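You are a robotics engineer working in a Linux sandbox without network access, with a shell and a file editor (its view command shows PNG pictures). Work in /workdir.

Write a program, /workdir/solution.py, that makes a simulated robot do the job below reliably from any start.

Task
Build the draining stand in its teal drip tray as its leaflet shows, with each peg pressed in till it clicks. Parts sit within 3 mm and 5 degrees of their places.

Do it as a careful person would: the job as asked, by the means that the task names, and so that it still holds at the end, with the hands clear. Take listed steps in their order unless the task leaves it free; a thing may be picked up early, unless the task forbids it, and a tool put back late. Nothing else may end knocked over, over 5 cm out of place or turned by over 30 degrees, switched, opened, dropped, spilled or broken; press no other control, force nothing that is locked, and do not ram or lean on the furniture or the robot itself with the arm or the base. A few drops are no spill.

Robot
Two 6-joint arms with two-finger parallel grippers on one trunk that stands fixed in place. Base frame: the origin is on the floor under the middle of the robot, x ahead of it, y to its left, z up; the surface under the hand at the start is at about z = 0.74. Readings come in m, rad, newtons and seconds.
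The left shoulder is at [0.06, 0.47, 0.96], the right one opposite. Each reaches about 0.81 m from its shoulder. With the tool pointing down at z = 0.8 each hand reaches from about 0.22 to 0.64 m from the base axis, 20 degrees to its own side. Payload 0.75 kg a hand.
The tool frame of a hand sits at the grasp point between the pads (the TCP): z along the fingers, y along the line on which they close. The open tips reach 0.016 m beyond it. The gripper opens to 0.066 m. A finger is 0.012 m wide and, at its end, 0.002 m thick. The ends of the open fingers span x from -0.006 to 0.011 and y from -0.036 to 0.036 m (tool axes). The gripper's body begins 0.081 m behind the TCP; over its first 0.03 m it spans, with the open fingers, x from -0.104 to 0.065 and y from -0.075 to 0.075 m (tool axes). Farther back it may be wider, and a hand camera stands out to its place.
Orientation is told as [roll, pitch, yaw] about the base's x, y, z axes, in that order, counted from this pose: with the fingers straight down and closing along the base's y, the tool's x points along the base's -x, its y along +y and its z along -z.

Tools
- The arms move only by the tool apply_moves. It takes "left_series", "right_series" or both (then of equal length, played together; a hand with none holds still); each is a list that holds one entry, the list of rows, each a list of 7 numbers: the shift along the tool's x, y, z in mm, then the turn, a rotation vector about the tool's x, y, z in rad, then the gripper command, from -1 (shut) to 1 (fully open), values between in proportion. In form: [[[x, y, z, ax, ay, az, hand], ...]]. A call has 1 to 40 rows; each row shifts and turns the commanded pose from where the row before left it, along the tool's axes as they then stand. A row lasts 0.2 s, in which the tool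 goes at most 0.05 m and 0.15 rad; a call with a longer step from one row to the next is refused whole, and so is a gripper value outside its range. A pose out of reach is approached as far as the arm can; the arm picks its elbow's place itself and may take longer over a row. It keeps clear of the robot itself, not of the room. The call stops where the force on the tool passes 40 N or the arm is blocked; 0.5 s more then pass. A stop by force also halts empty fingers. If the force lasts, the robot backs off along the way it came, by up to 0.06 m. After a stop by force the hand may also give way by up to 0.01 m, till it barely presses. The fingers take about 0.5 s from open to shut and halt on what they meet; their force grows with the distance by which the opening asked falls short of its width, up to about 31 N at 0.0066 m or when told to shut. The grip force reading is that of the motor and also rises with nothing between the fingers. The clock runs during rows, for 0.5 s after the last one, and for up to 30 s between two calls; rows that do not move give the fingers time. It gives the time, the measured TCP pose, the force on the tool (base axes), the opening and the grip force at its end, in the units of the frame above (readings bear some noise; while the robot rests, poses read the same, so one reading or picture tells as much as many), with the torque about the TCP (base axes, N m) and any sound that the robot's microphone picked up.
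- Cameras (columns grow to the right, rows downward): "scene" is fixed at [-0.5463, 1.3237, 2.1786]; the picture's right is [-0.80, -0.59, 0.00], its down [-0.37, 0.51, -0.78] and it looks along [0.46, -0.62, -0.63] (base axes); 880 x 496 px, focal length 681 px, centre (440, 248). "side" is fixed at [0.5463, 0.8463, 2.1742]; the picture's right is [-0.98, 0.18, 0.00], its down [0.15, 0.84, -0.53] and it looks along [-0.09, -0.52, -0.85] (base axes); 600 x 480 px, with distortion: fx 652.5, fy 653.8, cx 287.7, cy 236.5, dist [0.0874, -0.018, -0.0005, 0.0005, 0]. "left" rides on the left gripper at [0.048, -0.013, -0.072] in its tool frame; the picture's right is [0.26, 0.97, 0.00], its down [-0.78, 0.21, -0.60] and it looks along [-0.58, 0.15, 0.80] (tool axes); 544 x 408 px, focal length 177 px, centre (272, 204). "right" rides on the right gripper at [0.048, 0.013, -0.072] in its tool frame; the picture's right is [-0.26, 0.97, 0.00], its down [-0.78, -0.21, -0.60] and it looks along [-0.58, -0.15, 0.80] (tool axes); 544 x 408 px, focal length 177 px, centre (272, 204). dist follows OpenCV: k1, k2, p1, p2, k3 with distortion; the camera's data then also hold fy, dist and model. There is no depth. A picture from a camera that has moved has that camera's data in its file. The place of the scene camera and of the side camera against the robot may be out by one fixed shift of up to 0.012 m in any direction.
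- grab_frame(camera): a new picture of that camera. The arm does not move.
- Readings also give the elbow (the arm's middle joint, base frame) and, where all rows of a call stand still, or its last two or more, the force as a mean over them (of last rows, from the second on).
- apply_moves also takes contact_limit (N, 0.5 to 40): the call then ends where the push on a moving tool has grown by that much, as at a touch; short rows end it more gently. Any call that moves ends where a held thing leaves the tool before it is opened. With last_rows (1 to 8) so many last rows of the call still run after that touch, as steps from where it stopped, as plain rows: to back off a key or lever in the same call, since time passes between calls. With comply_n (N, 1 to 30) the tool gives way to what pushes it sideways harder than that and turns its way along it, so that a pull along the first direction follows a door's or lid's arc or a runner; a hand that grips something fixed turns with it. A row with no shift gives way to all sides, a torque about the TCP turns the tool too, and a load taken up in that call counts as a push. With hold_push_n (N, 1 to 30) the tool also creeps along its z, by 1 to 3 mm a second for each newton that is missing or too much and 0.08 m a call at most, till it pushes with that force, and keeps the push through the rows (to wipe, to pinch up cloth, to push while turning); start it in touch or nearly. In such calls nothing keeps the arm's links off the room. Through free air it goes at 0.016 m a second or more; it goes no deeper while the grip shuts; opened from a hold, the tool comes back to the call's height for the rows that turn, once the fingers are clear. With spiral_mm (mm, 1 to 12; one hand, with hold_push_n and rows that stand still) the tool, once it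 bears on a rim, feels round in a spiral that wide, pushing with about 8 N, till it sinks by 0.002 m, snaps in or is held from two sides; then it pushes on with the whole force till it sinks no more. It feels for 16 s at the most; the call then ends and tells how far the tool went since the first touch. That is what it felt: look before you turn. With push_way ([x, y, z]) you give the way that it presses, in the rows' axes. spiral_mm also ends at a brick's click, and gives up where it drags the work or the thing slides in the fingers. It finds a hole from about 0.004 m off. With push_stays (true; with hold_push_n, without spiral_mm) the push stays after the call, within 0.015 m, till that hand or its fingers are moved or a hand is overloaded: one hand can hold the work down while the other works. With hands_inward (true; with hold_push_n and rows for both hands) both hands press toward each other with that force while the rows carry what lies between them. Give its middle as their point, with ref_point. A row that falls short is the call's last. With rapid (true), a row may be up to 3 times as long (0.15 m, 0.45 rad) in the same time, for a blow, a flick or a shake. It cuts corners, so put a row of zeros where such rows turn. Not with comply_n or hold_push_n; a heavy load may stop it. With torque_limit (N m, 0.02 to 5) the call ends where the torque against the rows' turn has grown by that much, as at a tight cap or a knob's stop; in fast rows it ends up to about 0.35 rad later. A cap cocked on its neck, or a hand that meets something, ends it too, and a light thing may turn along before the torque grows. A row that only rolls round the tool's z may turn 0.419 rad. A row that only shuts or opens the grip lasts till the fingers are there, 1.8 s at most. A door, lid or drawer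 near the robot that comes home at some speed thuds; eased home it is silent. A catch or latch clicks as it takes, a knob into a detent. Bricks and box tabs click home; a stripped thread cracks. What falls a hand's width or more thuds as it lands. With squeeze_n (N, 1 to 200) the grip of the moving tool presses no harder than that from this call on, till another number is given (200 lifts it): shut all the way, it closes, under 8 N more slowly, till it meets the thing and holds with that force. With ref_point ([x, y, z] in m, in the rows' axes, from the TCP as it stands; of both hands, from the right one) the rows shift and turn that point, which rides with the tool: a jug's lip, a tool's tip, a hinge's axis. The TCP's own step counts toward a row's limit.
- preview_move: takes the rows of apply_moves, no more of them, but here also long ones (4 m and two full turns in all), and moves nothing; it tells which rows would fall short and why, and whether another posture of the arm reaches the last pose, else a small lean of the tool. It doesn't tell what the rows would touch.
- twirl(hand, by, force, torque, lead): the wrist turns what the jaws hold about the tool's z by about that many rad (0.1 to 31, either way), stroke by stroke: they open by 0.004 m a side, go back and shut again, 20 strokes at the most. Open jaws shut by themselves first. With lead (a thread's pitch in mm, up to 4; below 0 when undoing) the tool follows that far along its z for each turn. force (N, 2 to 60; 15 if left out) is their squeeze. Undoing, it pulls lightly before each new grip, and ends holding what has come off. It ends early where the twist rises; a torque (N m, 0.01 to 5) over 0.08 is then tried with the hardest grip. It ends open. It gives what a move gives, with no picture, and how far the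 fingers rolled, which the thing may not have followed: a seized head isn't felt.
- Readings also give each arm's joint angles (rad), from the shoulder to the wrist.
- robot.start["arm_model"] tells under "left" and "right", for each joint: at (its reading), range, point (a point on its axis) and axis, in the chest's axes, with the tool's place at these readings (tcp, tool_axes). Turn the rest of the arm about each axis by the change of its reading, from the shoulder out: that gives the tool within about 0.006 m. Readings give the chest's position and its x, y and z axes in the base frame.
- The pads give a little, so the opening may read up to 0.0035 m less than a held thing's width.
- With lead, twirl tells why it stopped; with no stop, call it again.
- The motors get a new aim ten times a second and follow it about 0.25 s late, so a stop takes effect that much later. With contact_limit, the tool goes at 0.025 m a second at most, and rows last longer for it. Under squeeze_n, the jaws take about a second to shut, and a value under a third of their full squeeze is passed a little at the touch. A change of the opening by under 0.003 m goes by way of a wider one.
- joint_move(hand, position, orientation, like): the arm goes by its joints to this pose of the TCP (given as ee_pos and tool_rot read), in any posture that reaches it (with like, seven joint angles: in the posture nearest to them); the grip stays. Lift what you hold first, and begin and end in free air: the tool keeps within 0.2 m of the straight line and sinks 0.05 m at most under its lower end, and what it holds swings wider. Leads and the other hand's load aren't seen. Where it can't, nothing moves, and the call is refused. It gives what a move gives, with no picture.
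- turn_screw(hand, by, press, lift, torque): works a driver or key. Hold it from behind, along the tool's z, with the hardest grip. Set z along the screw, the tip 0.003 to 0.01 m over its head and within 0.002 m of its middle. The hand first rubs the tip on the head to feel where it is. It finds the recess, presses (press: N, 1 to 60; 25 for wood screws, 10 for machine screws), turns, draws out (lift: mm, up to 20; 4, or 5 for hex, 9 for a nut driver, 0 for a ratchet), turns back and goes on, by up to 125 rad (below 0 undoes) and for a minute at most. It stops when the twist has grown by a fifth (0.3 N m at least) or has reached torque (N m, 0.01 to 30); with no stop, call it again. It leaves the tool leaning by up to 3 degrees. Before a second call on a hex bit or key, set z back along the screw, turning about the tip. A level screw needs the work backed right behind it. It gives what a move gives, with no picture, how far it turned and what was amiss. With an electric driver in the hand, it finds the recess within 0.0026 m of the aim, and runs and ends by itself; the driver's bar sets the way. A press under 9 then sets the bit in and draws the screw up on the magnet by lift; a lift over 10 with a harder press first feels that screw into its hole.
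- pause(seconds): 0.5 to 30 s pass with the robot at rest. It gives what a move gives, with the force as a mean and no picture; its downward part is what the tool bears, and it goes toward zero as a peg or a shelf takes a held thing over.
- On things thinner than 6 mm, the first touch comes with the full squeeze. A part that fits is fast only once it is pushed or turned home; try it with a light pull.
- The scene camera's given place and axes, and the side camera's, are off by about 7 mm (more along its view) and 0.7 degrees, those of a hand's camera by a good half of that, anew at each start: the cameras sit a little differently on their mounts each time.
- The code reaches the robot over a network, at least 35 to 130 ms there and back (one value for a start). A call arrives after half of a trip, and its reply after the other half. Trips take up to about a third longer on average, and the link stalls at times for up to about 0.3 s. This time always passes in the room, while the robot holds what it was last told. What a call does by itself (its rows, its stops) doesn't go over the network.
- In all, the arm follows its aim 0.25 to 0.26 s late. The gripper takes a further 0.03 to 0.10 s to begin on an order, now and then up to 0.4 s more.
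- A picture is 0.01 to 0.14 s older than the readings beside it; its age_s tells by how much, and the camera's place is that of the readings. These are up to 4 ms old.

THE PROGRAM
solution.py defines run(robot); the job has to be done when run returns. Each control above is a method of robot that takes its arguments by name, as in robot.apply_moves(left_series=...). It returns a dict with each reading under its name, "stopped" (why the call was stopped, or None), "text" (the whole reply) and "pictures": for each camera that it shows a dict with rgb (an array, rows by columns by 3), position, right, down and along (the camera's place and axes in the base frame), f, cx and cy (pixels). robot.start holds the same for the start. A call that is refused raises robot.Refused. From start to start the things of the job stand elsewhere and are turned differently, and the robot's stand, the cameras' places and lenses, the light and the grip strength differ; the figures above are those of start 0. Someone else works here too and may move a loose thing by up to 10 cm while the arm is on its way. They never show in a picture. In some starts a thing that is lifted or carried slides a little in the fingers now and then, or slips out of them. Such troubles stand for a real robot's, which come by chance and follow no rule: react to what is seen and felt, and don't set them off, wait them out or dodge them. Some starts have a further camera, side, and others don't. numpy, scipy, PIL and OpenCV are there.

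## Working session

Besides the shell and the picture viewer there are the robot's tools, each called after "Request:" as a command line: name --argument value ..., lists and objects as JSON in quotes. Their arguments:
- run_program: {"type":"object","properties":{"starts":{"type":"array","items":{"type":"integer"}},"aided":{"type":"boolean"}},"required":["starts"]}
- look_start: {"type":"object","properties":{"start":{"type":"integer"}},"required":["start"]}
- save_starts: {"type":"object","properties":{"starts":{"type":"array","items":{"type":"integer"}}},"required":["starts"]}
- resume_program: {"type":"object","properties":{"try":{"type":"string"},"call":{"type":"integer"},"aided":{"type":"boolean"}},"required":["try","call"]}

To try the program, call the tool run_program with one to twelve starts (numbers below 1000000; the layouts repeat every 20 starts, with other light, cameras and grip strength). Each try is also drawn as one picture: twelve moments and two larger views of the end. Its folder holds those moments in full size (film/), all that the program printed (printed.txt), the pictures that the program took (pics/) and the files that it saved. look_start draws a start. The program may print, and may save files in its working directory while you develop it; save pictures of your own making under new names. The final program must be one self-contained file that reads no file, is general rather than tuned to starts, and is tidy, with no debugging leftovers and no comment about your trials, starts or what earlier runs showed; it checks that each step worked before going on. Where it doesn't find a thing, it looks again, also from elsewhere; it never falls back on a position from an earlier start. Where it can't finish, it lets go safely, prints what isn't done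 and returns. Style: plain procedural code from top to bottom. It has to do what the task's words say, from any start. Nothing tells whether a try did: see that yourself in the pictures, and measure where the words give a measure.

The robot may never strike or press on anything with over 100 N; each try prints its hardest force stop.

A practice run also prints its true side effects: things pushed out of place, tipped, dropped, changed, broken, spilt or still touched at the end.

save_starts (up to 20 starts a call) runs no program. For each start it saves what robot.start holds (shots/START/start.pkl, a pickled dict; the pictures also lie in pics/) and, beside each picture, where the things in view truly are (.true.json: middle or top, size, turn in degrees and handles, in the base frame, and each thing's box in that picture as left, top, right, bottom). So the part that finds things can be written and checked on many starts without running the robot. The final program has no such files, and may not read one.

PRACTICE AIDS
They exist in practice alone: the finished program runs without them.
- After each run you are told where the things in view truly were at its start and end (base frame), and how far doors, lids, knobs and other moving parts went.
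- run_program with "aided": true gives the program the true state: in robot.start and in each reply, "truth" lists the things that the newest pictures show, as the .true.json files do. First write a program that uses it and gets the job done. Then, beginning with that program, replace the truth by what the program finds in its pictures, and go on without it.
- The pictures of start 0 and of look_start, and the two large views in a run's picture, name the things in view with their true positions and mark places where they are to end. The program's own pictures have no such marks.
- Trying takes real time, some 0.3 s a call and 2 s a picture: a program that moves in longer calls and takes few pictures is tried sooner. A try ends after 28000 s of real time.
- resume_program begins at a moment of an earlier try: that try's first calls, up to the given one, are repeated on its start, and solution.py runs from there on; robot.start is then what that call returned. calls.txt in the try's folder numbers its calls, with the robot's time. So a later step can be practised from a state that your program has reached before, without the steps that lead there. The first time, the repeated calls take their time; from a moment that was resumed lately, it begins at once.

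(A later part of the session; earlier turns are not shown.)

```bash
cd /workdir && cat src/p1_geometry.py src/p2_motion.py
```

```text
"""Builds the draining stand in its drip tray: bearers, plate rails, cup rail, long pegs, short pegs.

Both arms first measure their own errors on the tray's outline. Every part is then found by fitting
its edges in the hand cameras' pictures, looked at again before it is gripped and before it is set
down, and checked in its place afterwards. Lengths are in metres, poses are 4 x 4 matrices.
"""
import cv2
import numpy as np
from scipy.spatial import cKDTree
from scipy.spatial.transform import Rotation

HANDS = ('left', 'right')
TABLE = 0.74
MAT = 0.008
WIDTH = 0.020
NOTCH = 0.021
TRAY_SIZE = np.array([0.290, 0.210, 0.014])
TRAY_CORNER = 0.012
TRAY_WALL = np.array([(-0.0003, 0.0135), (0.0, 0.0122), (-0.0022, 0.004)])
TRAY_FLOOR = 0.0045
FENCE_TOP = 0.0124
POCKET_HALF = np.array([0.0132, 0.0932, 0])
POCKETS = (-0.105, 0.105)
LANES = (-0.062, 0.0, 0.062)
HOLE_RADIUS = 0.0045
BARS = {
    'bearer': dict(length=0.180, height=0.028, notches=LANES, depth=0.008, notched=1, holes=()),
    'plate rail': dict(length=0.266, height=0.026, notches=POCKETS, depth=0.007, notched=-1,
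                       holes=(-0.066, -0.022, 0.022, 0.066)),
    'cup rail': dict(length=0.266, height=0.026, notches=POCKETS, depth=0.007, notched=-1,
                     holes=(-0.050, 0.050)),
}
PEGS = {'long peg': 0.137, 'short peg': 0.087}
PEG_RADIUS = 0.0065
TENON = 0.012
TENON_RADIUS = 0.004
PEG_FOOT = TABLE + 0.010
DOWN = np.diag([-1.0, 1.0, -1.0])
UP = np.array([0.0, 0.0, 1.0])

ARMS = {}
WORLD = {}


# ---------------------------------------------------------------- poses (single or stacked)

def pose(position=(0, 0, 0), turn=np.eye(3)):
    T = np.zeros(np.broadcast_shapes(np.shape(position)[:-1], turn.shape[:-2]) + (4, 4))
    T[..., :3, :3], T[..., :3, 3], T[..., 3, 3] = turn, position, 1
    return T


def spin(axis, angles):
    """Rotations about the x, y or z axis (0, 1 or 2)."""
    i, j = (axis + 1) % 3, (axis + 2) % 3
    R = np.zeros(np.shape(angles) + (3, 3))
    R[..., axis, axis], R[..., i, i], R[..., j, j] = 1, np.cos(angles), np.cos(angles)
    R[..., j, i], R[..., i, j] = np.sin(angles), -np.sin(angles)
    return R


def rotation(vector):
    return Rotation.from_rotvec(vector).as_matrix()


def rotation_vector(R):
    return Rotation.from_matrix(R).as_rotvec()


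def inverse(T):
    back = np.swapaxes(T[..., :3, :3], -1, -2)
    return pose(-(back @ T[..., :3, 3:])[..., 0], back)


def difference(A, B):
    """Shift and turn that lead from A to B, in A's axes."""
    D = inverse(A) @ B
    return np.concatenate([D[..., :3, 3], rotation_vector(D[..., :3, :3])], -1)


def moved(T, step):
    step = np.array(step, float)
    return T @ pose(step[..., :3], rotation(step[..., 3:]))


def shifted(T, shift):
    return pose(shift) @ T


def carry(T, points):
    offset = T[..., :3, 3] if T.ndim == 2 else T[..., None, :3, 3]
    return np.asarray(points) @ np.swapaxes(T[..., :3, :3], -1, -2) + offset


def size(v):
    return np.linalg.norm(v, axis=-1)


def unit(v):
    return v / np.maximum(size(v), 1e-12)[..., None]


def heading(T):
    return np.arctan2(T[1, 0], T[0, 0])


def flat_pose(x, y, z, yaw):
    return pose((x, y, z), spin(2, yaw))


# ---------------------------------------------------------------- arms

JOINT_AXES = (2, 1, 1, 0, 1, 0)
TOOL_IN_WRIST = spin(1, np.pi / 2)
EASY_RANGE = np.array([(-1.5, 1.5), (-2.6, -0.2), (0.36, 2.5), (-2.2, 2.2), (0.3, 1.85), (-2.95, 2.95)])
NO_ERRORS = np.zeros(17)
DEAD_BAND = (0.005, 0.0016, 0.0075, 0.003, 0.004, 0.006)
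STIFFNESS = np.array([43, 265, 227, 10.4, 37, 10.4])


def new_arm(start, hand):
    """An arm's record. Its angles count from the arm stretched out ahead. 'errors' holds what the
    readings miss: the base's shift and turn, five joint offsets and the camera's shift and turn."""
    model, picture = start['arm_model'][hand], start['pictures'][hand]
    live = size(np.array(model['axis'])) > 0.5
    points = np.array(model['point'])[live]
    upper, fore, palm = size(np.diff([points[1], points[2], points[4], model['tcp']], axis=0))
    arm = dict(hand=hand, shoulder=points[1] + start['chest position'], lengths=(0, upper, fore, 0, 0, palm),
               errors=NO_ERRORS, grip=1.0, load=None, live=live, lens=lens_of(picture),
               mount=inverse(read_pose(start, hand)) @ camera_pose(picture),
               band=np.array(DEAD_BAND), doubt=np.tile(np.diag([0.005, 0.002]) ** 2, (6, 1, 1)))
    q = joints_for(arm, pose(np.add(model['tcp'], start['chest position']), np.array(model['tool_axes']).T))
    arm['signs'] = np.sign((np.array(model['axis'])[live] * chain(arm, q)[1]).sum(1))
    arm['zeros'] = q - arm['signs'] * np.array(model['at'])[live]
    take_reading(arm, start)
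    arm['aim'] = arm['q'] + lag(arm, arm['q'])[0]
    return arm


def read_pose(reply, hand):
    return pose(reply[hand + '_ee_pos'], Rotation.from_euler('xyz', reply[hand + '_tool_rot']).as_matrix() @ DOWN)


def camera_pose(picture):
    axes = np.array([picture[key] for key in ('right', 'down', 'along')]).T
    return pose(picture['position'], rotation(rotation_vector(axes)))


def lens_of(picture):
    return dict(shape=picture['rgb'].shape[:2], f=picture['f'], centre=np.array([picture['cx'], picture['cy']]) - 0.5)


def take_reading(arm, reply):
    """The joints' angles from the tool's pose, steadied by the coarser angles that are read directly."""
    hand = arm['hand']
    q = joints_for(arm, read_pose(reply, hand), NO_ERRORS)
    counted = arm['signs'] * np.array(reply[hand + '_joint angles'])[arm['live']] + arm['zeros']
    weighted = jacobian(arm, q) * np.repeat([12.0, 2.0], 3)[:, None]
    q = q + np.linalg.solve(weighted.T @ weighted + np.eye(6), np.clip(counted - q, -0.01, 0.01))
    arm.update(q=q, opening=reply[hand + '_grip_width'], force=np.array(reply[hand + '_force']))


def chain(arm, q, errors=None):
    """The tool's pose at joint readings q, with each joint's axis and a point on it."""
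    errors = arm['errors'] if errors is None else errors
    q = q + np.r_[0, errors[6:11]]
    R = np.broadcast_to(rotation(errors[3:6]), q.shape[:-1] + (3, 3))
    point = np.broadcast_to(arm['shoulder'] + errors[:3], q.shape[:-1] + (3,))
    axes, points = [], []
    for i, axis in enumerate(JOINT_AXES):
        axes.append(R[..., axis])
        points.append(point)
        R = R @ spin(axis, q[..., i])
        point = point + arm['lengths'][i] * R[..., 0]
    return pose(point, R @ TOOL_IN_WRIST), np.stack(axes, -2), np.stack(points, -2)


def tool_pose(arm, q=None, errors=None):
    return chain(arm, arm['q'] if q is None else q, errors)[0]


def jacobian(arm, q, point=(0, 0, 0)):
    """How each joint shifts a point of the tool and turns the tool, in the base's axes."""
    tool, axes, pivots = chain(arm, q)
    return np.c_[np.cross(axes, carry(tool, point) - pivots), axes].T


def eye_in_tool(arm, errors=None):
    return moved(arm['mount'], (arm['errors'] if errors is None else errors)[11:])


def joints_for(arm, goal, errors=None):
    """The joint readings, elbow up and wrist bent, that put the tool at the goal if it is in reach."""
    errors = arm['errors'] if errors is None else errors
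    _, upper, fore, _, _, palm = arm['lengths']
    goal = inverse(pose(arm['shoulder'] + errors[:3], rotation(errors[3:6]))) @ goal
    x, y, z = np.moveaxis(goal[..., :3, 3] - palm * goal[..., :3, 2], -1, 0)
    waist = np.arctan2(y, x)
    elbow = np.arccos(np.clip((x * x + y * y + z * z - upper ** 2 - fore ** 2) / (2 * upper * fore), -1, 1))
    shoulder = -np.arctan2(z, np.hypot(x, y)) - np.arctan2(fore * np.sin(elbow), upper + fore * np.cos(elbow))
    W = spin(1, -shoulder - elbow) @ spin(2, -waist) @ goal[..., :3, :3] @ TOOL_IN_WRIST.T
    wrist = (np.arctan2(W[..., 1, 0], -W[..., 2, 0]), np.arccos(np.clip(W[..., 0, 0], -1, 1)),
             np.arctan2(W[..., 0, 1], W[..., 0, 2]))
    return np.stack([waist, shoulder, elbow, *wrist], -1) - np.r_[0, errors[6:11]]


def room(q):
    """How far the joints are from the ends of their easy range; below zero outside it."""
    return np.minimum(q - EASY_RANGE[:, 0], EASY_RANGE[:, 1] - q).min(-1)


# ---------------------------------------------------------------- keeping clear

def finger_points():
    """Points on the surface of the finger at +y, with its inner face at y = 0."""
    points = []
    for z, near, far, thick in FINGER_CUTS:
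        across = np.linspace(near, far, 2 + int((far - near) / 0.011))
        points += [(x, thick, z) for x in across] + [(x, y, z) for x in (near, far) for y in (0, thick / 2)]
    return np.c_[points, np.zeros(len(points))]


FINGER_CUTS = np.array([(16, -4, 9, 3), (8, -6, 11, 5), (0, -8, 12, 10), (-10, -11, 14.5, 14.5),
                        (-20, -16, 16, 20), (-30, -19, 19, 23), (-40, -23, 23, 26.5), (-50, -26, 28, 27),
                        (-60, -22, 22, 30), (-70, -21, 21, 30)]) / 1000
FINGER = finger_points()
FINGER_BALLS = np.array([(2.5, 2, 10, 9), (1, 6, -5, 14), (0, 11, -25, 21), (0, 14, -50, 28)]) / 1000
PALM = np.array([(x, y, -85, 20) for x in (-22, 9) for y in range(-63, 64, 21)]
                + [(47, y, -82, 21) for y in (-13, 13)]
                + [(x, y, -107, 25) for x in (-50, -72, -94) for y in (-14, 14)]
                + [(0, 0, z, 45) for z in (-125, -160, -200)]) / 1000
WIDEST = 0.066
AMPLE = 0.04


def hand_balls(opening, finger=FINGER):
    """The hand as balls (x, y, z, radius) in its own axes."""
    finger = finger + (0, opening / 2, 0, 0)
    return np.vstack([finger, finger * (1, -1, 1, 1), PALM])


def load_balls(kind, hold):
    """A held part as balls along its length."""
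    low, high = SHAPES[kind]['bounds']
    axis = np.eye(3)[np.argmax(high - low)]
    radius = PEG_RADIUS if kind in PEGS else 0.016
    line = (low + high) / 2 + np.linspace(-1, 1, 17)[:, None] * axis * ((high - low).max() / 2 - radius / 2)
    return np.c_[carry(hold, line), np.full(len(line), radius)]


def arm_balls(arm, q, balls):
    """Centres and radii of the given balls of the hand and of balls along the arm."""
    tool, _, pivots = chain(arm, q)
    share = np.linspace(0.2, 1, 5)[:, None]
    links = [pivots[..., i:i + 1, :] * (1 - share) + pivots[..., i + 1:i + 2, :] * share for i in (1, 2)]
    return np.concatenate([carry(tool, balls[:, :3]), *links], -2), np.r_[balls[:, 3], np.full(10, 0.05)]


def ball_gaps(centres, radii, other_centres, other_radii):
    squares = ((centres ** 2).sum(-1)[..., :, None] + (other_centres ** 2).sum(-1)[..., None, :]
               - 2 * centres @ np.swapaxes(other_centres, -1, -2))
    return (np.sqrt(np.maximum(squares, 0)) - radii[:, None] - other_radii).min((-1, -2))


def box_gaps(thing, points):
    points, gaps = carry(inverse(thing['pose']), points), np.inf
    for low, high in SHAPES[thing['kind']]['solids']:
        beyond = np.abs(points - (low + high) / 2) - (high - low) / 2
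        gaps = np.minimum(gaps, size(np.maximum(beyond, 0)) + np.minimum(beyond.max(-1), 0))
    return gaps


def corners(thing):
    low, high = SHAPES[thing['kind']]['bounds']
    return carry(thing['pose'], np.where(np.indices((2, 2, 2)).reshape(3, -1).T, high, low))


def room_gaps(tools, balls, things):
    """For each pose of the tool, the least distance of its balls from the table and the things."""
    centres, radii = carry(tools, balls[:, :3]), balls[:, 3]
    low, high = (centres - radii[:, None]).min(1), (centres + radii[:, None]).max(1)
    gaps = np.minimum((centres[..., 2] - radii - MAT * (radii > 0.018)).min(1) - TABLE, AMPLE)
    for thing in things:
        box = corners(thing)
        near = ((low < box.max(0) + AMPLE) & (high > box.min(0) - AMPLE)).all(1)
        if near.any():
            gaps[near] = np.minimum(gaps[near], (box_gaps(thing, centres[near]) - radii).min(1))
    return gaps


def partner(arm):
    return ARMS[HANDS[1 - HANDS.index(arm['hand'])]]


def things_but(*excepted):
    return [thing for thing in WORLD['things'] if not any(thing is other for other in excepted)]


def clearance(arm, q):
    """For each posture, the least distance of the arm and its load from all else."""
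    load = [load_balls(arm['load']['kind'], arm['hold'])] if arm['load'] else []
    gaps = room_gaps(tool_pose(arm, q), np.vstack([hand_balls(arm['opening']), *load]), things_but(arm['load']))
    other = partner(arm)
    own = arm_balls(arm, q, np.vstack([hand_balls(arm['opening'], FINGER_BALLS), *load]))
    return np.minimum(gaps, ball_gaps(*own, *arm_balls(other, other['q'], hand_balls(other['opening'], FINGER_BALLS))))


def joint_line(start, goal):
    return np.linspace(start, goal, 2 + int(np.abs(goal - start).max() / 0.025))


def find_route(arm, goal):
    """The shortest of many routes by the joints that keeps clear, as its corners; or None."""
    start, chance = arm['q'], WORLD['chance']
    ends = np.array([start, goal])
    end_gaps, end_places = clearance(arm, ends), tool_pose(arm, ends)[:, :3, 3]
    raised = [ends - (0, rise, -rise * bend, 0, 0, 0) for rise in (0.1, 0.2, 0.35, 0.5) for bend in (0.0, 0.7)]
    routes = [[]] + [[via[0]] for via in raised] + [[via[1]] for via in raised] + raised
    for count in (1, 2):
        shares = np.sort(chance.uniform(0, 1, (120, count, 1)), axis=1)
        routes += list(start + shares * (goal - start) + chance.normal(
            (0, -0.3, 0.2, 0, 0, 0), (0.2, 0.2, 0.3, 0.3, 0.3, 0.5), (120, count, 6)))
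    routes = [np.array([start, *vias, goal]) for vias in routes if all(room(via) > -0.02 for via in vias)]
    for route in sorted(routes, key=lambda r: size(np.diff(r, axis=0) * (1, 1, 0.7, 0.3, 0.3, 0.2)).sum()):
        path = np.vstack([joint_line(a, b) for a, b in zip(route, route[1:])])
        away = size(tool_pose(arm, path)[:, None, :3, 3] - end_places)
        needed = np.minimum((end_gaps - 0.004 + 0.15 * away).min(1), 0.028)
        if all((clearance(arm, path[part]) > needed[part]).all() for part in (slice(2, None, 5), slice(None))):
            return route
    return None


# ---------------------------------------------------------------- moving

class Trouble(Exception):
    """A step did not work and has to be begun anew."""


STRIDE = 0.003
SCATTER = np.array([0.0012, 0.0025, 0.005, 0.003, 0.004, 0.003])


def lag(arm, q):
    """The joints' sag under the arm's weight, and the half width of their friction's dead band."""
    _, upper, fore, _, _, palm = arm['lengths']
    tool = tool_pose(arm, q)
    upper, fore = upper * np.cos(q[..., 1]), fore * np.cos(q[..., 1] + q[..., 2])
    palm = palm * (tool[..., 0, 2] * np.cos(q[..., 0]) + tool[..., 1, 2] * np.sin(q[..., 0]))
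    sag, band = np.zeros(q.shape), np.zeros(q.shape) + arm['band']
    sag[..., 1], sag[..., 2] = -0.055 * upper - 0.028 * fore - 0.020 * palm, -0.035 * fore
    band[..., 1] += 0.03 * (upper + 0.6 * fore + 0.3 * palm)
    return sag, band


def send(arm, steps, **options):
    """Plays steps of the tool (shifts and turns) and takes the readings."""
    rows = np.c_[np.asarray(steps) * (1000, 1000, 1000, 1, 1, 1), np.full(len(steps), arm['grip'])]
    reply = WORLD['robot'].apply_moves(**{arm['hand'] + '_series': [rows.tolist()]}, **options)
    for each in ARMS.values():
        take_reading(each, reply)
        if each['load']:
            each['load']['pose'] = tool_pose(each) @ each['hold']
    return reply


def play(arm, aims, **options):
    """Sends the motors through a series of aims, one to a row."""
    poses = tool_pose(arm, np.vstack([arm['aim'], aims]), NO_ERRORS)
    steps = difference(poses[:-1], poses[1:])
    parts = np.ceil(np.maximum(size(steps[:, :3]) / 0.049, size(steps[:, 3:]) / 0.149) + 1e-9).astype(int)
    steps = np.repeat(steps / parts[:, None], parts, axis=0)
    arm['aim'] = aims[-1].copy()
    for first in range(0, len(steps), 40):
        reply = send(arm, steps[first:first + 40], **options)
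        if reply['stopped']:
            arm['aim'] = arm['q'].copy()
            arm['doubt'][:, 0, 0] += 0.005 ** 2
            raise Trouble('the %s arm was stopped: %s' % (arm['hand'], reply['stopped']))
    return reply


def follow(arm, path, pace):
    """Leads the arm along a path of postures with its aim ahead by the dead band, and ends with the aim in the
    band's middle, where the joints do not creep. pace is the longest step. Tells which way each joint went last."""
    steps = difference(tool_pose(arm, path[:-1]), tool_pose(arm, path[1:]))
    gone = np.r_[0, np.cumsum(np.maximum(size(steps[:, :3]), 0.3 * size(steps[:, 3:])) + 1e-9)]
    count = 2 + int(np.ceil(gone[-1] / pace))
    ease = np.cumsum(np.minimum(np.minimum(np.arange(count) + 1, count - np.arange(count)), 3))
    shares = np.r_[0, ease / ease[-1], 1, 1, 1]
    stations = np.array([np.interp(shares * gone[-1], gone, joint) for joint in path.T]).T
    ways, turned_at = [np.zeros(6)], path[0]
    for i, station in enumerate(stations[:-1]):
        ahead = stations[min(i + 2, count)] - turned_at
        ways.append(np.where(np.abs(ahead) > SCATTER / 2, np.sign(ahead), ways[-1]))
        turned_at = np.where((station - turned_at) * ways[-1] > 0, station, turned_at)
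    sag, band = lag(arm, stations)
    play(arm, stations + sag + band * (ways[1:] + ways[:1]))
    return ways[-1]


def move(arm, path, pace):
    """Follows a path through free air, and learns each joint's sag and dead band from how far it missed."""
    ways = follow(arm, path, pace)
    far = np.abs(path - path[0]).max()
    for joint in np.flatnonzero(ways):
        doubt = arm['doubt'][joint] + np.diag([0.0004 + min(0.01 * far, 0.004), min(0.002 * far, 0.0005)]) ** 2
        effect = np.array([1, ways[joint]])
        gain = doubt @ effect / (effect @ doubt @ effect + SCATTER[joint] ** 2)
        sag, band = gain * (path[-1, joint] - arm['q'][joint])
        arm['aim'][joint] -= sag
        arm['band'][joint] += band
        arm['doubt'][joint] = doubt - np.outer(gain, effect @ doubt)


def travel(arm, goal):
    route = find_route(arm, goal)
    if route is None:
        raise Trouble('the %s arm has no clear route' % arm['hand'])
    for corner in route[1:]:
        move(arm, joint_line(arm['q'], corner), 0.03 if arm['load'] else 0.04)


def straight(arm, goal):
    """The postures on the tool's straight way to the goal."""
    start = tool_pose(arm)
    way = difference(start, goal)
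    path = joints_for(arm, moved(start, np.linspace(0, 1, 2 + int(size(way) / 0.012))[:, None] * way))
    if room(path).min() < min(-0.1, room(path[0]) - 0.02) or np.abs(np.diff(path, axis=0)).max() > 0.3:
        raise Trouble('the way is beyond the %s arm' % arm['hand'])
    return path


def glide(arm, goal, pace=0.008):
    move(arm, straight(arm, goal), pace)


def set_grip(arm, opening, **options):
    arm['grip'] = float(np.clip(2 * opening / WIDEST - 1, -1, 1))
    return send(arm, np.zeros((4, 6)), **options)


def lower(arm, goal, point, swing):
    """Lowers a point of the tool toward its goal till it bears on something, and tells how high it then stands.
    The wrist steers and wiggles it: by swing[0] and swing[1] along the goal's x and y, by swing[2] about the upright."""
    rows = np.arange(1, 15)[:, None]
    fade = np.minimum(np.minimum(rows, len(rows) - rows) / 2, 1)
    aim, shortfall = None, -0.001
    for _ in range(30):
        now, J = tool_pose(arm) @ point, jacobian(arm, arm['q'], point[:3, 3])
        way = np.kron(np.eye(2), now[:3, :3]) @ difference(now, goal)
        note('    low', -(np.kron(np.eye(2), goal[:3, :3].T) @ way) * 1000, shortfall * 1000, arm['force']) if WORLD.get('jm') else 0
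        if shortfall > 0.004 or way[2] > 0.004:
            break
        wrist = np.vstack([np.zeros((3, 3)), np.linalg.inv(J[(0, 1, 5), 3:])])
        down, band = np.linalg.solve(J, (0, 0, -STRIDE, 0, 0, 0)), lag(arm, arm['q'])[1]
        if aim is None:
            aim = arm['aim'] + band * np.clip(down / 0.002, -1, 1) * (np.arange(6) < 3)
        step = down + 0.6 * wrist @ np.clip(way[[0, 1, 5]], (-0.003, -0.003, -0.02), (0.003, 0.003, 0.02))
        phases = 2 * np.pi * (rows / (7.0, 5.3, 9.1) + WORLD['chance'].uniform(size=3))
        swings = np.sin(phases) * fade * swing @ (wrist @ spin(2, heading(goal))).T
        lead = band * np.clip(np.gradient(swings, axis=0) / 0.003, -1, 1) * (rows < len(rows))
        play(arm, aim + step * np.minimum(rows / (len(rows) - 2), 1) + swings + lead)
        aim = arm['aim']
        shortfall = max(0, 0.8 * shortfall + STRIDE - (now - tool_pose(arm) @ point)[2, 3])
    return -way[2]


def push(arm, posture, point, force):
    """Sets the motors so that, at this posture, a point of the tool bears straight down with the force."""
    sag, band = lag(arm, posture)
    aim = posture + sag + band * (np.arange(6) == 1) - force * jacobian(arm, posture, point)[2] / STIFFNESS
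    return play(arm, np.vstack([(arm['aim'] + aim) / 2, np.tile(aim, (4, 1))]))
```

```bash
cd /workdir && cat src/p3_vision.py src/p4_finding.py
```

```text
# ---------------------------------------------------------------- shapes

def segment(a, b, spacing=0.005):
    """Points along an edge, each with the edge's direction."""
    a, b = np.array(a, float), np.array(b, float)
    count = max(2, int(size(b - a) / spacing))
    along = (np.arange(count) + 1.0) / (count + 1.0)
    return np.c_[a + along[:, None] * (b - a), np.tile(unit(b - a), (count, 1))]


def arc(centre, radius, angles):
    c, s, zero = np.cos(angles), np.sin(angles), np.zeros(len(angles))
    return np.c_[centre + radius * np.c_[c, s, zero], -s, c, zero]


def bar_shape(length, height, notches, depth, notched, holes):
    """Edges and solid boxes of a bar: x along it, z up, origin in its middle."""
    top, floor, side = notched * height / 2, notched * (height / 2 - depth), WIDTH / 2
    cuts = [-length / 2] + [n + s * NOTCH / 2 for n in notches for s in (-1, 1)] + [length / 2]
    profile, boxes = [(-length / 2, -top)], [((-length / 2, -side, -top), (length / 2, side, floor))]
    for i, (a, b) in enumerate(zip(cuts, cuts[1:])):
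        profile += [(a, floor if i % 2 else top), (b, floor if i % 2 else top)]
        if i % 2 == 0:
            boxes.append(((a, -side, -top), (b, side, top)))
    profile.append((length / 2, -top))
    edges = []
    for (x0, z0), (x1, z1) in zip(profile, profile[1:] + profile[:1]):
        edges += [segment((x0, y, z0), (x1, y, z1)) for y in (-side, side)]
        edges.append(segment((x0, -side, z0), (x0, side, z0), 0.003))
    rims = [arc((x, 0, height / 2), HOLE_RADIUS, np.arange(12) * np.pi / 6) for x in holes]
    return dict(edges=np.vstack(edges), rims=np.vstack(rims) if rims else np.zeros((0, 6)),
                boxes=np.sort(np.array(boxes), axis=1))


def tray_shape():
    """The tray's outline, counter-clockwise, with the origin in the middle of its underside."""
    x, y = TRAY_SIZE[:2] / 2
    r = TRAY_CORNER
    edges = [segment((x, r - y, 0), (x, y - r, 0)), segment((x - r, y, 0), (r - x, y, 0)),
             segment((-x, y - r, 0), (-x, r - y, 0)), segment((r - x, -y, 0), (x - r, -y, 0))]
    boxes = [((-x, -y, 0), (x, y, TRAY_FLOOR))]
    for side in (-1, 1):
        boxes += [((side * x, -y, 0), (side * (x - 0.005), y, TRAY_SIZE[2])),
                  ((-x, side * y, 0), (x, side * (y - 0.005), TRAY_SIZE[2]))]
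        boxes += [((pocket + side * 0.011, -0.09, 0), (pocket + side * 0.014, 0.09, FENCE_TOP)) for pocket in POCKETS]
    boxes = np.sort(np.array(boxes), axis=1)
    return dict(edges=np.vstack(edges), boxes=boxes, solids=boxes)


def peg_shape(length):
    """A peg stands along z with the origin at its tip."""
    r = PEG_RADIUS * 0.9
    return dict(boxes=np.array([((-r, -r, TENON), (r, r, length)), ((-r / 2, -r / 2, 0), (r / 2, r / 2, TENON))]))


def with_bounds(shape):
    low, high = shape['boxes'][:, 0].min(0), shape['boxes'][:, 1].max(0)
    return {'solids': [(low, high)], **shape, 'bounds': (low, high), 'radius': size(high - low) / 2}


SHAPES = {kind: with_bounds(shape) for kind, shape in {
    'tray': tray_shape(),
    'leaflet': dict(boxes=np.array([((0, -0.215, -0.02), (0.15, 0.215, 0.305))])),
    'holder': dict(boxes=np.array([((-0.122, -0.048, 0), (0.122, 0.048, 0.028))])),
    'unseen back': dict(boxes=np.array([((0, -0.25, 0), (0.2, 0.3, 0.28))])),
    'unseen side': dict(boxes=np.array([((0.25, -0.5, 0), (0.7, -0.2, 0.15))])),
    **{kind: bar_shape(**sizes) for kind, sizes in BARS.items()},
    **{kind: peg_shape(length) for kind, length in PEGS.items()}}.items()}
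PLAIN, TEAL_EDGE, DARK_TO_LIGHT = range(3)


def hidden(thing, eye, points, shrink=0.0):
    """Which points the thing's boxes hide from the eye."""
    back = inverse(thing['pose'])
    start = carry(back, eye)
    rays = (carry(back, points) - start)[:, None]
    rays = np.where(np.abs(rays) < 1e-9, 1e-9, rays)
    boxes = SHAPES[thing['kind']]['boxes']
    a, b = (boxes[:, 0] + shrink - start) / rays, (boxes[:, 1] - shrink - start) / rays
    enter, leave = np.minimum(a, b).max(2), np.maximum(a, b).min(2)
    return ((enter < leave) & (enter < 1) & (leave > 0)).any(1)


def middle(thing):
    return carry(thing['pose'], np.mean(SHAPES[thing['kind']]['bounds'], 0))


def in_between(other, eye, thing):
    """Whether the other thing may hide some of the thing from the eye."""
    rays = [middle(each) - eye for each in (other, thing)]
    spans = [SHAPES[each['kind']]['radius'] / size(ray) for each, ray in zip((other, thing), rays)]
    return max(spans) > 0.7 or size(unit(rays[0]) - unit(rays[1])) < 1.2 * sum(spans)


def peg_outline(length, eye):
    """The flanks and rims of a peg that are seen from the eye, given in the peg's axes."""
    facing, edges = np.arctan2(eye[1], eye[0]), []
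    for radius, low, high in ((PEG_RADIUS, TENON, length), (TENON_RADIUS, 0.004, TENON * (eye[2] < TENON) + 0.008 * (eye[2] >= TENON))):
        graze = np.arccos(min(radius / size(eye[:2]), 1))
        for x, y, _ in arc((0, 0, 0), radius, facing + np.array([graze, -graze]))[:, :3]:
            edges.append(segment((x, y, low), (x, y, high)))
    round_about = facing + np.arange(-5.5, 6) * np.pi / 6
    edges.append(arc((0, 0, length), PEG_RADIUS, round_about if eye[2] > length + 0.01 else round_about[4:8]))
    edges.append(arc((0, 0, TENON), PEG_RADIUS, round_about[4:8]))
    return np.vstack(edges)


def tray_outline(eye):
    """The tray's silhouette and the upper edges of those sides of the fences that face a near eye."""
    rim = SHAPES['tray']['edges'].copy()
    outward = np.cross(rim[:, 3:], UP)
    distance = ((rim[:, :3] - eye) * outward).sum(1)
    wall = TRAY_WALL[((distance[:, None] + TRAY_WALL[:, 0]) / (eye[2] - TRAY_WALL[:, 1])).argmax(1)]
    rim[:, :3] += outward * wall[:, :1] + UP * wall[:, 1:]
    fences = [np.zeros((0, 6))]
    for pocket in POCKETS:
        for step in np.array([(1, 0, 0), (-1, 0, 0), (0, 1, 0), (0, -1, 0)]):
            ridge = (pocket, 0, FENCE_TOP) + step * POCKET_HALF
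            aside = (eye - ridge) @ step
            facing = step * (1 if aside > 0.15 * eye[2] else -1)
            along = np.cross(facing, UP) * (POCKET_HALF - 0.004)
            fences.append(segment(ridge + 0.0011 * facing - along, ridge + 0.0011 * facing + along))
    fences = np.vstack(fences)
    fences = fences[size(fences[:, :3] - eye) < 0.3]
    return np.vstack([rim, fences]), np.r_[np.full(len(rim), TEAL_EDGE), np.full(len(fences), DARK_TO_LIGHT)]


def outline(thing, eye):
    """The thing's edges as seen from the eye: points with directions in its own axes, and their sorts."""
    kind, shape = thing['kind'], SHAPES[thing['kind']]
    local = carry(inverse(thing['pose']), eye)
    if kind == 'tray':
        return tray_outline(local)
    if kind in PEGS:
        edges = peg_outline(PEGS[kind], local)
        edges = edges[edges[:, 2] > 0.02 * thing.get('sunk', 0)]
        return edges, np.full(len(edges), PLAIN)
    edges = np.vstack([shape['edges'], shape['rims']])
    sorts = np.r_[np.full(len(shape['edges']), PLAIN), np.full(len(shape['rims']), DARK_TO_LIGHT)]
    shown = ~hidden(thing, eye, carry(thing['pose'], edges[:, :3]), shrink=0.00005)
    return edges[shown], sorts[shown]


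# ---------------------------------------------------------------- pictures

def finger_mask(arm):
    """Where the hand's own fingers may be in its camera's picture."""
    mask = np.zeros(arm['lens']['shape'], np.uint8)
    for finger in np.split(hand_balls(arm['opening'])[:2 * len(FINGER), :3], 2):
        pixels = project(dict(arm['lens'], pose=eye_in_tool(arm)), finger)
        hull = cv2.convexHull(pixels[pixels[:, 0] > -5e3].astype(np.int32))
        cv2.polylines(cv2.fillConvexPoly(mask, hull, 1), [hull], True, 1, 24)
    mask[-24:] = 1
    return mask > 0


def make_view(picture, arm=None):
    """A picture made ready for measuring, with a mask of what the dark robot leaves free."""
    image = cv2.GaussianBlur(picture['rgb'].astype(np.float32), (0, 0), 0.7)
    image /= np.percentile(image.max(2), 85)
    red, green, blue = np.moveaxis(cv2.GaussianBlur(image, (0, 0), 1.0), 2, 0)
    bright = np.maximum(np.maximum(red, green), blue)
    view = dict(lens_of(picture), image=image, pose=camera_pose(picture))
    grey = np.minimum(np.minimum(red, green), blue) > 0.75 * bright
    dark = bright < (0.16 if arm is None else np.where(finger_mask(arm), np.where(grey, 0.55, 0.33), 0.16))
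    dark = cv2.morphologyEx(dark.astype(np.uint8), cv2.MORPH_OPEN, np.ones((5, 5), np.uint8))
    _, patches, stats, _ = cv2.connectedComponentsWithStats(dark)
    robot = (dark > 0) & (stats[:, cv2.CC_STAT_AREA] > 600)[patches]
    free = cv2.distanceTransform(np.pad(~robot, 1).astype(np.uint8), cv2.DIST_L2, 3)[1:-1, 1:-1]
    teal = ((np.minimum(green, 1.15 * blue) - red) / (green + red + 0.05) > 0.22).astype(np.float32)
    view.update(free=free, teal=teal)
    if arm is not None:
        view['arm'] = arm
        view['q'] = joints_for(arm, view['pose'] @ inverse(arm['mount']), NO_ERRORS)
        place_view(view)
    return view


def place_view(view):
    view['pose'] = tool_pose(view['arm'], view['q']) @ eye_in_tool(view['arm'])


def project(view, points):
    """Pixels of points; those behind the camera land outside the picture."""
    local = carry(inverse(view['pose']), points)
    depth = local[..., 2:]
    return np.where(depth > 0.01, local[..., :2] / np.maximum(depth, 0.01) * view['f'] + view['centre'], -1e4)


def sample(image, pixels):
    grid = np.ascontiguousarray(pixels, np.float32)
    grid = grid.reshape(len(grid), -1, 2)
    values = cv2.remap(image, grid, None, cv2.INTER_LINEAR, borderMode=cv2.BORDER_CONSTANT)
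    return values.reshape(pixels.shape[:-1] + image.shape[2:])


# ---------------------------------------------------------------- fitting edges

def edge_pixels(thing, view, edges):
    """Where edge points lie in the picture, and the edges' normals there."""
    pixels = project(view, carry(thing['pose'], edges[:, :3]))
    along = unit(project(view, carry(thing['pose'], edges[:, :3] + 1e-4 * edges[:, 3:])) - pixels)
    return pixels, along[:, ::-1] * (-1, 1)


def edge_marks(thing, view, others):
    """The edge points that this view should show clearly, and their sorts."""
    eye = view['pose'][:3, 3]
    edges, sorts = outline(thing, eye)
    points = carry(thing['pose'], edges[:, :3])
    pixels, normals = edge_pixels(thing, view, edges)
    keep = (sample(view['free'], pixels) > 4) & (size(points - eye) < 0.6)
    for other in others:
        if keep.any() and in_between(other, eye, thing):
            keep[keep] = ~hidden(other, eye, points[keep], shrink=-0.001)
    edges, sorts, pixels, normals = (a[keep] for a in (edges, sorts, pixels, normals))
    i, j = cKDTree(pixels).query_pairs(5.5, output_type='ndarray').T
    crowded = ((np.abs(((pixels[i] - pixels[j]) * normals[i]).sum(1)) < 2.5)
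               & (size(np.cross(edges[i, :3] - edges[j, :3], edges[i, 3:])) > 0.003)
               & (np.abs((normals[i] * normals[j]).sum(1)) > 0.8))
    keep = ~np.isin(np.arange(len(edges)), np.r_[i[crowded], j[crowded]]) | (sorts != PLAIN)
    return edges[keep], sorts[keep]


def find_edges(view, sorts, pixels, normals, reach):
    """For each mark, how far along its normal the picture's edge lies, and how sharp that edge is."""
    step = 0.5 if reach < 10 else 1.0
    offsets = np.arange(-reach - 2 * step, reach + 2.5 * step, step)
    line = pixels[:, None] + offsets[:, None] * normals[:, None]
    aside = 1.3 * normals[:, None, ::-1] * (-1, 1) * (sorts != DARK_TO_LIGHT)[:, None, None]
    colours = sum(sample(view['image'], line + k * aside) for k in (-1, 0, 1)) / 3
    slope = (colours[:, 2:] - colours[:, :-2]) / (2 * step)
    sharp = np.linalg.norm(slope, axis=2) / np.sqrt(3)
    sharp[sorts == TEAL_EDGE] = (slope @ (1, -0.5, -0.5))[sorts == TEAL_EDGE]
    sharp[sorts == DARK_TO_LIGHT] = slope.mean(2)[sorts == DARK_TO_LIGHT]
    before, middle, after = sharp[:, :-2], sharp[:, 1:-1], sharp[:, 2:]
    offsets = offsets[2:-2]
    peaks = (middle >= before) & (middle > after) & (sample(view['free'], line[:, 2:-2]) > 3)
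    rim = sorts == TEAL_EDGE
    if rim.any():
        inside = sample(view['teal'], line[rim, 2:-2] - 2.5 * normals[rim, None])
        beyond = sample(view['image'], line[rim, 2:-2] + 2.5 * normals[rim, None])
        peaks[rim] &= (inside > 0.5) & (beyond[..., 0] > 0.35) & (beyond[..., 0] > 1.1 * beyond[..., 1])
    merit = np.where(peaks, np.sqrt(np.maximum(middle, 0)), 0) * np.exp(-0.5 * (offsets / reach) ** 2)
    best = np.arange(len(pixels)), merit.argmax(1)
    bend = np.minimum(before[best] + after[best] - 2 * middle[best], -1e-9)
    found = offsets[best[1]] + step * np.clip(0.5 * (before[best] - after[best]) / bend, -1, 1)
    return found, np.where(peaks[best], middle[best], 0)


def spread_about(frame, spread):
    """A spread of shifts and turns about a frame in a thing, as a matrix in the thing's own axes."""
    matrix = np.kron(np.eye(2), frame[:3, :3])
    matrix[:3, 3:] = np.cross(frame[:3, 3], frame[:3, :3].T).T
    return matrix * spread


def measure_edges(thing, view, others, reach, frame):
    """For each mark: how a step of the frame moves it across its edge, how far off it is, and its weight."""
    edges, sorts = edge_marks(thing, view, others)
    if len(edges) == 0:
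        return np.zeros((0, 8))
    pixels, normals = edge_pixels(thing, view, edges)
    found, sharp = find_edges(view, sorts, pixels, normals, reach)
    points, relative = carry(inverse(frame) @ thing['pose'], edges[:, :3]), inverse(view['pose']) @ frame
    local = carry(relative, points)
    pull = np.c_[normals, -(normals * local[:, :2]).sum(1) / local[:, 2]] * view['f'] / local[:, 2:] @ relative[:3, :3]
    weights = np.clip((sharp - np.where(sorts == TEAL_EDGE, 0.02, 0.006)) / 0.025, 0, 1)
    weights *= (sorts != DARK_TO_LIGHT) | (reach < 8)
    return np.c_[pull, np.cross(points, pull), found, weights]


def fit(thing, views, spread, reaches=(5, 3, 2, 2), others=(), riders=()):
    """Moves a copy of the thing, and of the riders with it, till the edges meet the pictures'. spread is how far
    it may be off. The copy also tells the share of edges met, their number and the pose's information."""
    prior, group = thing['pose'], [thing, *riders]
    others = [other for other in others if not any(other is member for member in group)]
    spread = np.diag(spread) if np.ndim(spread) == 1 else spread
    stiffness = np.linalg.inv(spread @ spread.T)
    thing = dict(thing, met=0.0, marks=0, information=np.zeros((6, 6)))
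    for reach in reaches:
        copies = [dict(member, pose=thing['pose'] @ inverse(prior) @ member['pose']) for member in group]
        marks = [measure_edges(copy, view, others + copies[:i] + copies[i + 1:], reach, thing['pose'])
                 for view in views for i, copy in enumerate(copies)]
        marks = np.vstack([np.zeros((0, 8)), *marks])
        if len(marks) == 0:
            return dict(thing, met=0.0, marks=0)
        rows, misses, weights = marks[:, :6], marks[:, 6], marks[:, 7]
        scale = 4.0 * min(1.0, 40 * np.sqrt(len(views)) / max(weights.sum(), 1.0))
        drift, step = difference(prior, thing['pose']), np.zeros(6)
        for width in np.geomspace(reach, max(0.5, reach / 6), 5):
            trust = scale * weights / (1 + ((misses - rows @ step) / width) ** 2) ** 2
            information = rows.T @ (rows * trust[:, None])
            step = np.linalg.solve(information + stiffness, rows.T @ (trust * misses) - stiffness @ drift)
        left = misses - rows @ step
        thing.update(pose=moved(thing['pose'], step), information=information, marks=len(left),
                     met=float(np.mean((np.abs(left) < 0.9) * np.minimum(2 * weights, 1))))
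    return thing

# ---------------------------------------------------------------- the tray and the arms' errors

def plan_pixels(view, corner, size, cell, height):
    """Pixels of the cells of a level grid; its rows run along y and its columns along x."""
    x, y = np.meshgrid(corner[0] + cell * np.arange(size[0]), corner[1] + cell * np.arange(size[1]))
    return project(view, np.dstack([x, y, np.full(x.shape, height)]))


def spot_tray(views):
    """The tray, roughly, as the rectangle that best covers what is teal on the table; or None."""
    corner, size, cell = np.array([0.05, -0.55]), (200, 275), 0.004
    votes = np.zeros(size[::-1], np.float32)
    for view in views:
        pixels = plan_pixels(view, corner, size, cell, TABLE + 0.009)
        red, green, _ = np.moveaxis(sample(view['image'], pixels), 2, 0)
        bare = (red > 0.3) & (red > 0.75 * green)
        votes += (sample(view['teal'], pixels) - 0.7 * bare) * (sample(view['free'], pixels) > 2)
    x, y = np.meshgrid(*[cell * np.arange(-46, 47)] * 2)
    best = (0.0, None)
    for yaw in np.radians(np.arange(-90, 90, 2)):
        u, v = x * np.cos(yaw) + y * np.sin(yaw), y * np.cos(yaw) - x * np.sin(yaw)
        cover = (np.abs(u) < TRAY_SIZE[0] / 2) & (np.abs(v) < TRAY_SIZE[1] / 2)
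        score = cv2.filter2D(votes, -1, (cover / cover.sum()).astype(np.float32), borderType=cv2.BORDER_CONSTANT)
        _, top, _, at = cv2.minMaxLoc(score)
        if top > best[0]:
            best = (top, flat_pose(*(corner + cell * np.array(at)), TABLE, yaw))
    return dict(kind='tray', pose=best[1]) if best[0] > 0.1 else None


def sight_tray(view, guess):
    """The tray's pose before one camera, whatever the arm's errors, with a matrix that whitens its error."""
    loose = (0.04, 0.04, 0.02, 0.08, 0.08, 0.15)
    reaches = (25, 16, 10, 6, 3, 2, 2)
    found = fit(guess, [view], loose, reaches)
    if found['met'] < 0.6:
        spotted = spot_tray([view])
        if spotted is not None:
            found = max(found, fit(spotted, [view], loose, reaches), key=lambda tray: tray['met'])
    if found['met'] < 0.4 or found['marks'] < 50:
        return None
    if found['pose'][:2, 0] @ guess['pose'][:2, 0] < 0:
        half_turn = np.diag([-1.0, -1, 1, -1, -1, 1])
        found.update(pose=found['pose'] @ pose(turn=spin(2, np.pi)),
                     information=half_turn @ found['information'] @ half_turn)
    spread = np.linalg.inv(found['information'] + np.diag(np.array(loose) ** -2.0))
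    spread += np.diag(np.array([0.0004] * 3 + [0.0012] * 3) ** 2)
    return dict(view=view, relative=inverse(view['pose']) @ found['pose'], pose=found['pose'],
                whiten=np.linalg.inv(np.linalg.cholesky(spread)))


ERROR_SPREAD = np.array([0.003] * 3 + [0.01, 0.01, 0.03] + [0.02, 0.02, 0.07, 0.05, 0.07]
                        + [0.006] * 3 + [0.005] * 3)


def error_effect(arm, q, errors, point):
    """The camera's pose, and how each of the arm's errors shifts and turns what it sees at a point."""
    tool, axes, pivots = chain(arm, q, errors)
    eye = tool @ eye_in_tool(arm, errors)
    turns = np.vstack([np.zeros((3, 3)), np.eye(3), axes[1:], np.zeros((3, 3)), eye[:3, :3].T])
    pivots = np.vstack([np.tile(arm['shoulder'], (6, 1)), pivots[1:], np.tile(eye[:3, 3], (6, 1))])
    shifts = np.cross(turns, point - pivots)
    shifts[:3], shifts[11:14] = np.eye(3), eye[:3, :3].T
    return eye, np.c_[shifts, turns].T


def solve_errors(sightings, moved_at):
    """Both arms' errors from their sightings of the tray, which may have been moved before one of them."""
    errors = np.zeros((2, 17))
    trays = np.array([(*s['pose'][:2, 3], heading(s['pose'])) for s in (sightings[0], sightings[-1])])
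    stiffness = np.r_[np.tile(ERROR_SPREAD, 2), np.full(6, 10.0)] ** -2.0
    for width in (100, 30, 10, 5, 3, 3, 3):
        normal, pull, misses = np.diag(stiffness), -stiffness * np.r_[errors.ravel(), np.zeros(6)], []
        for i, sighting in enumerate(sightings):
            view, side, spell = sighting['view'], HANDS.index(sighting['view']['arm']['hand']), int(i >= moved_at)
            tray = flat_pose(*trays[spell, :2], TABLE, trays[spell, 2])
            eye, effect = error_effect(view['arm'], view['q'], errors[side], tray[:3, 3])
            rows = np.zeros((6, 40))
            rows[:, 17 * side:17 * side + 17] = effect
            rows[:, 34 + 3 * spell:37 + 3 * spell] = -np.eye(6)[:, (0, 1, 5)]
            rows = sighting['whiten'] @ np.kron(np.eye(2), tray[:3, :3].T) @ rows
            miss = sighting['whiten'] @ difference(eye @ sighting['relative'], tray)
            misses.append(np.linalg.norm(miss))
            weight = 1 / (1 + (misses[-1] / width) ** 2)
            normal, pull = normal + weight * rows.T @ rows, pull + weight * rows.T @ miss
        step = np.linalg.solve(normal, pull)
        errors, trays = errors + step[:34].reshape(2, 17), trays + step[34:].reshape(2, 3)
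    misses = np.array(misses)
    return dict(errors=errors, tray=flat_pose(*trays[1, :2], TABLE, trays[1, 2]), misses=misses, moved_at=moved_at,
                cost=9 * np.log1p((misses / 3) ** 2).sum() + ((errors / ERROR_SPREAD) ** 2).sum())
```

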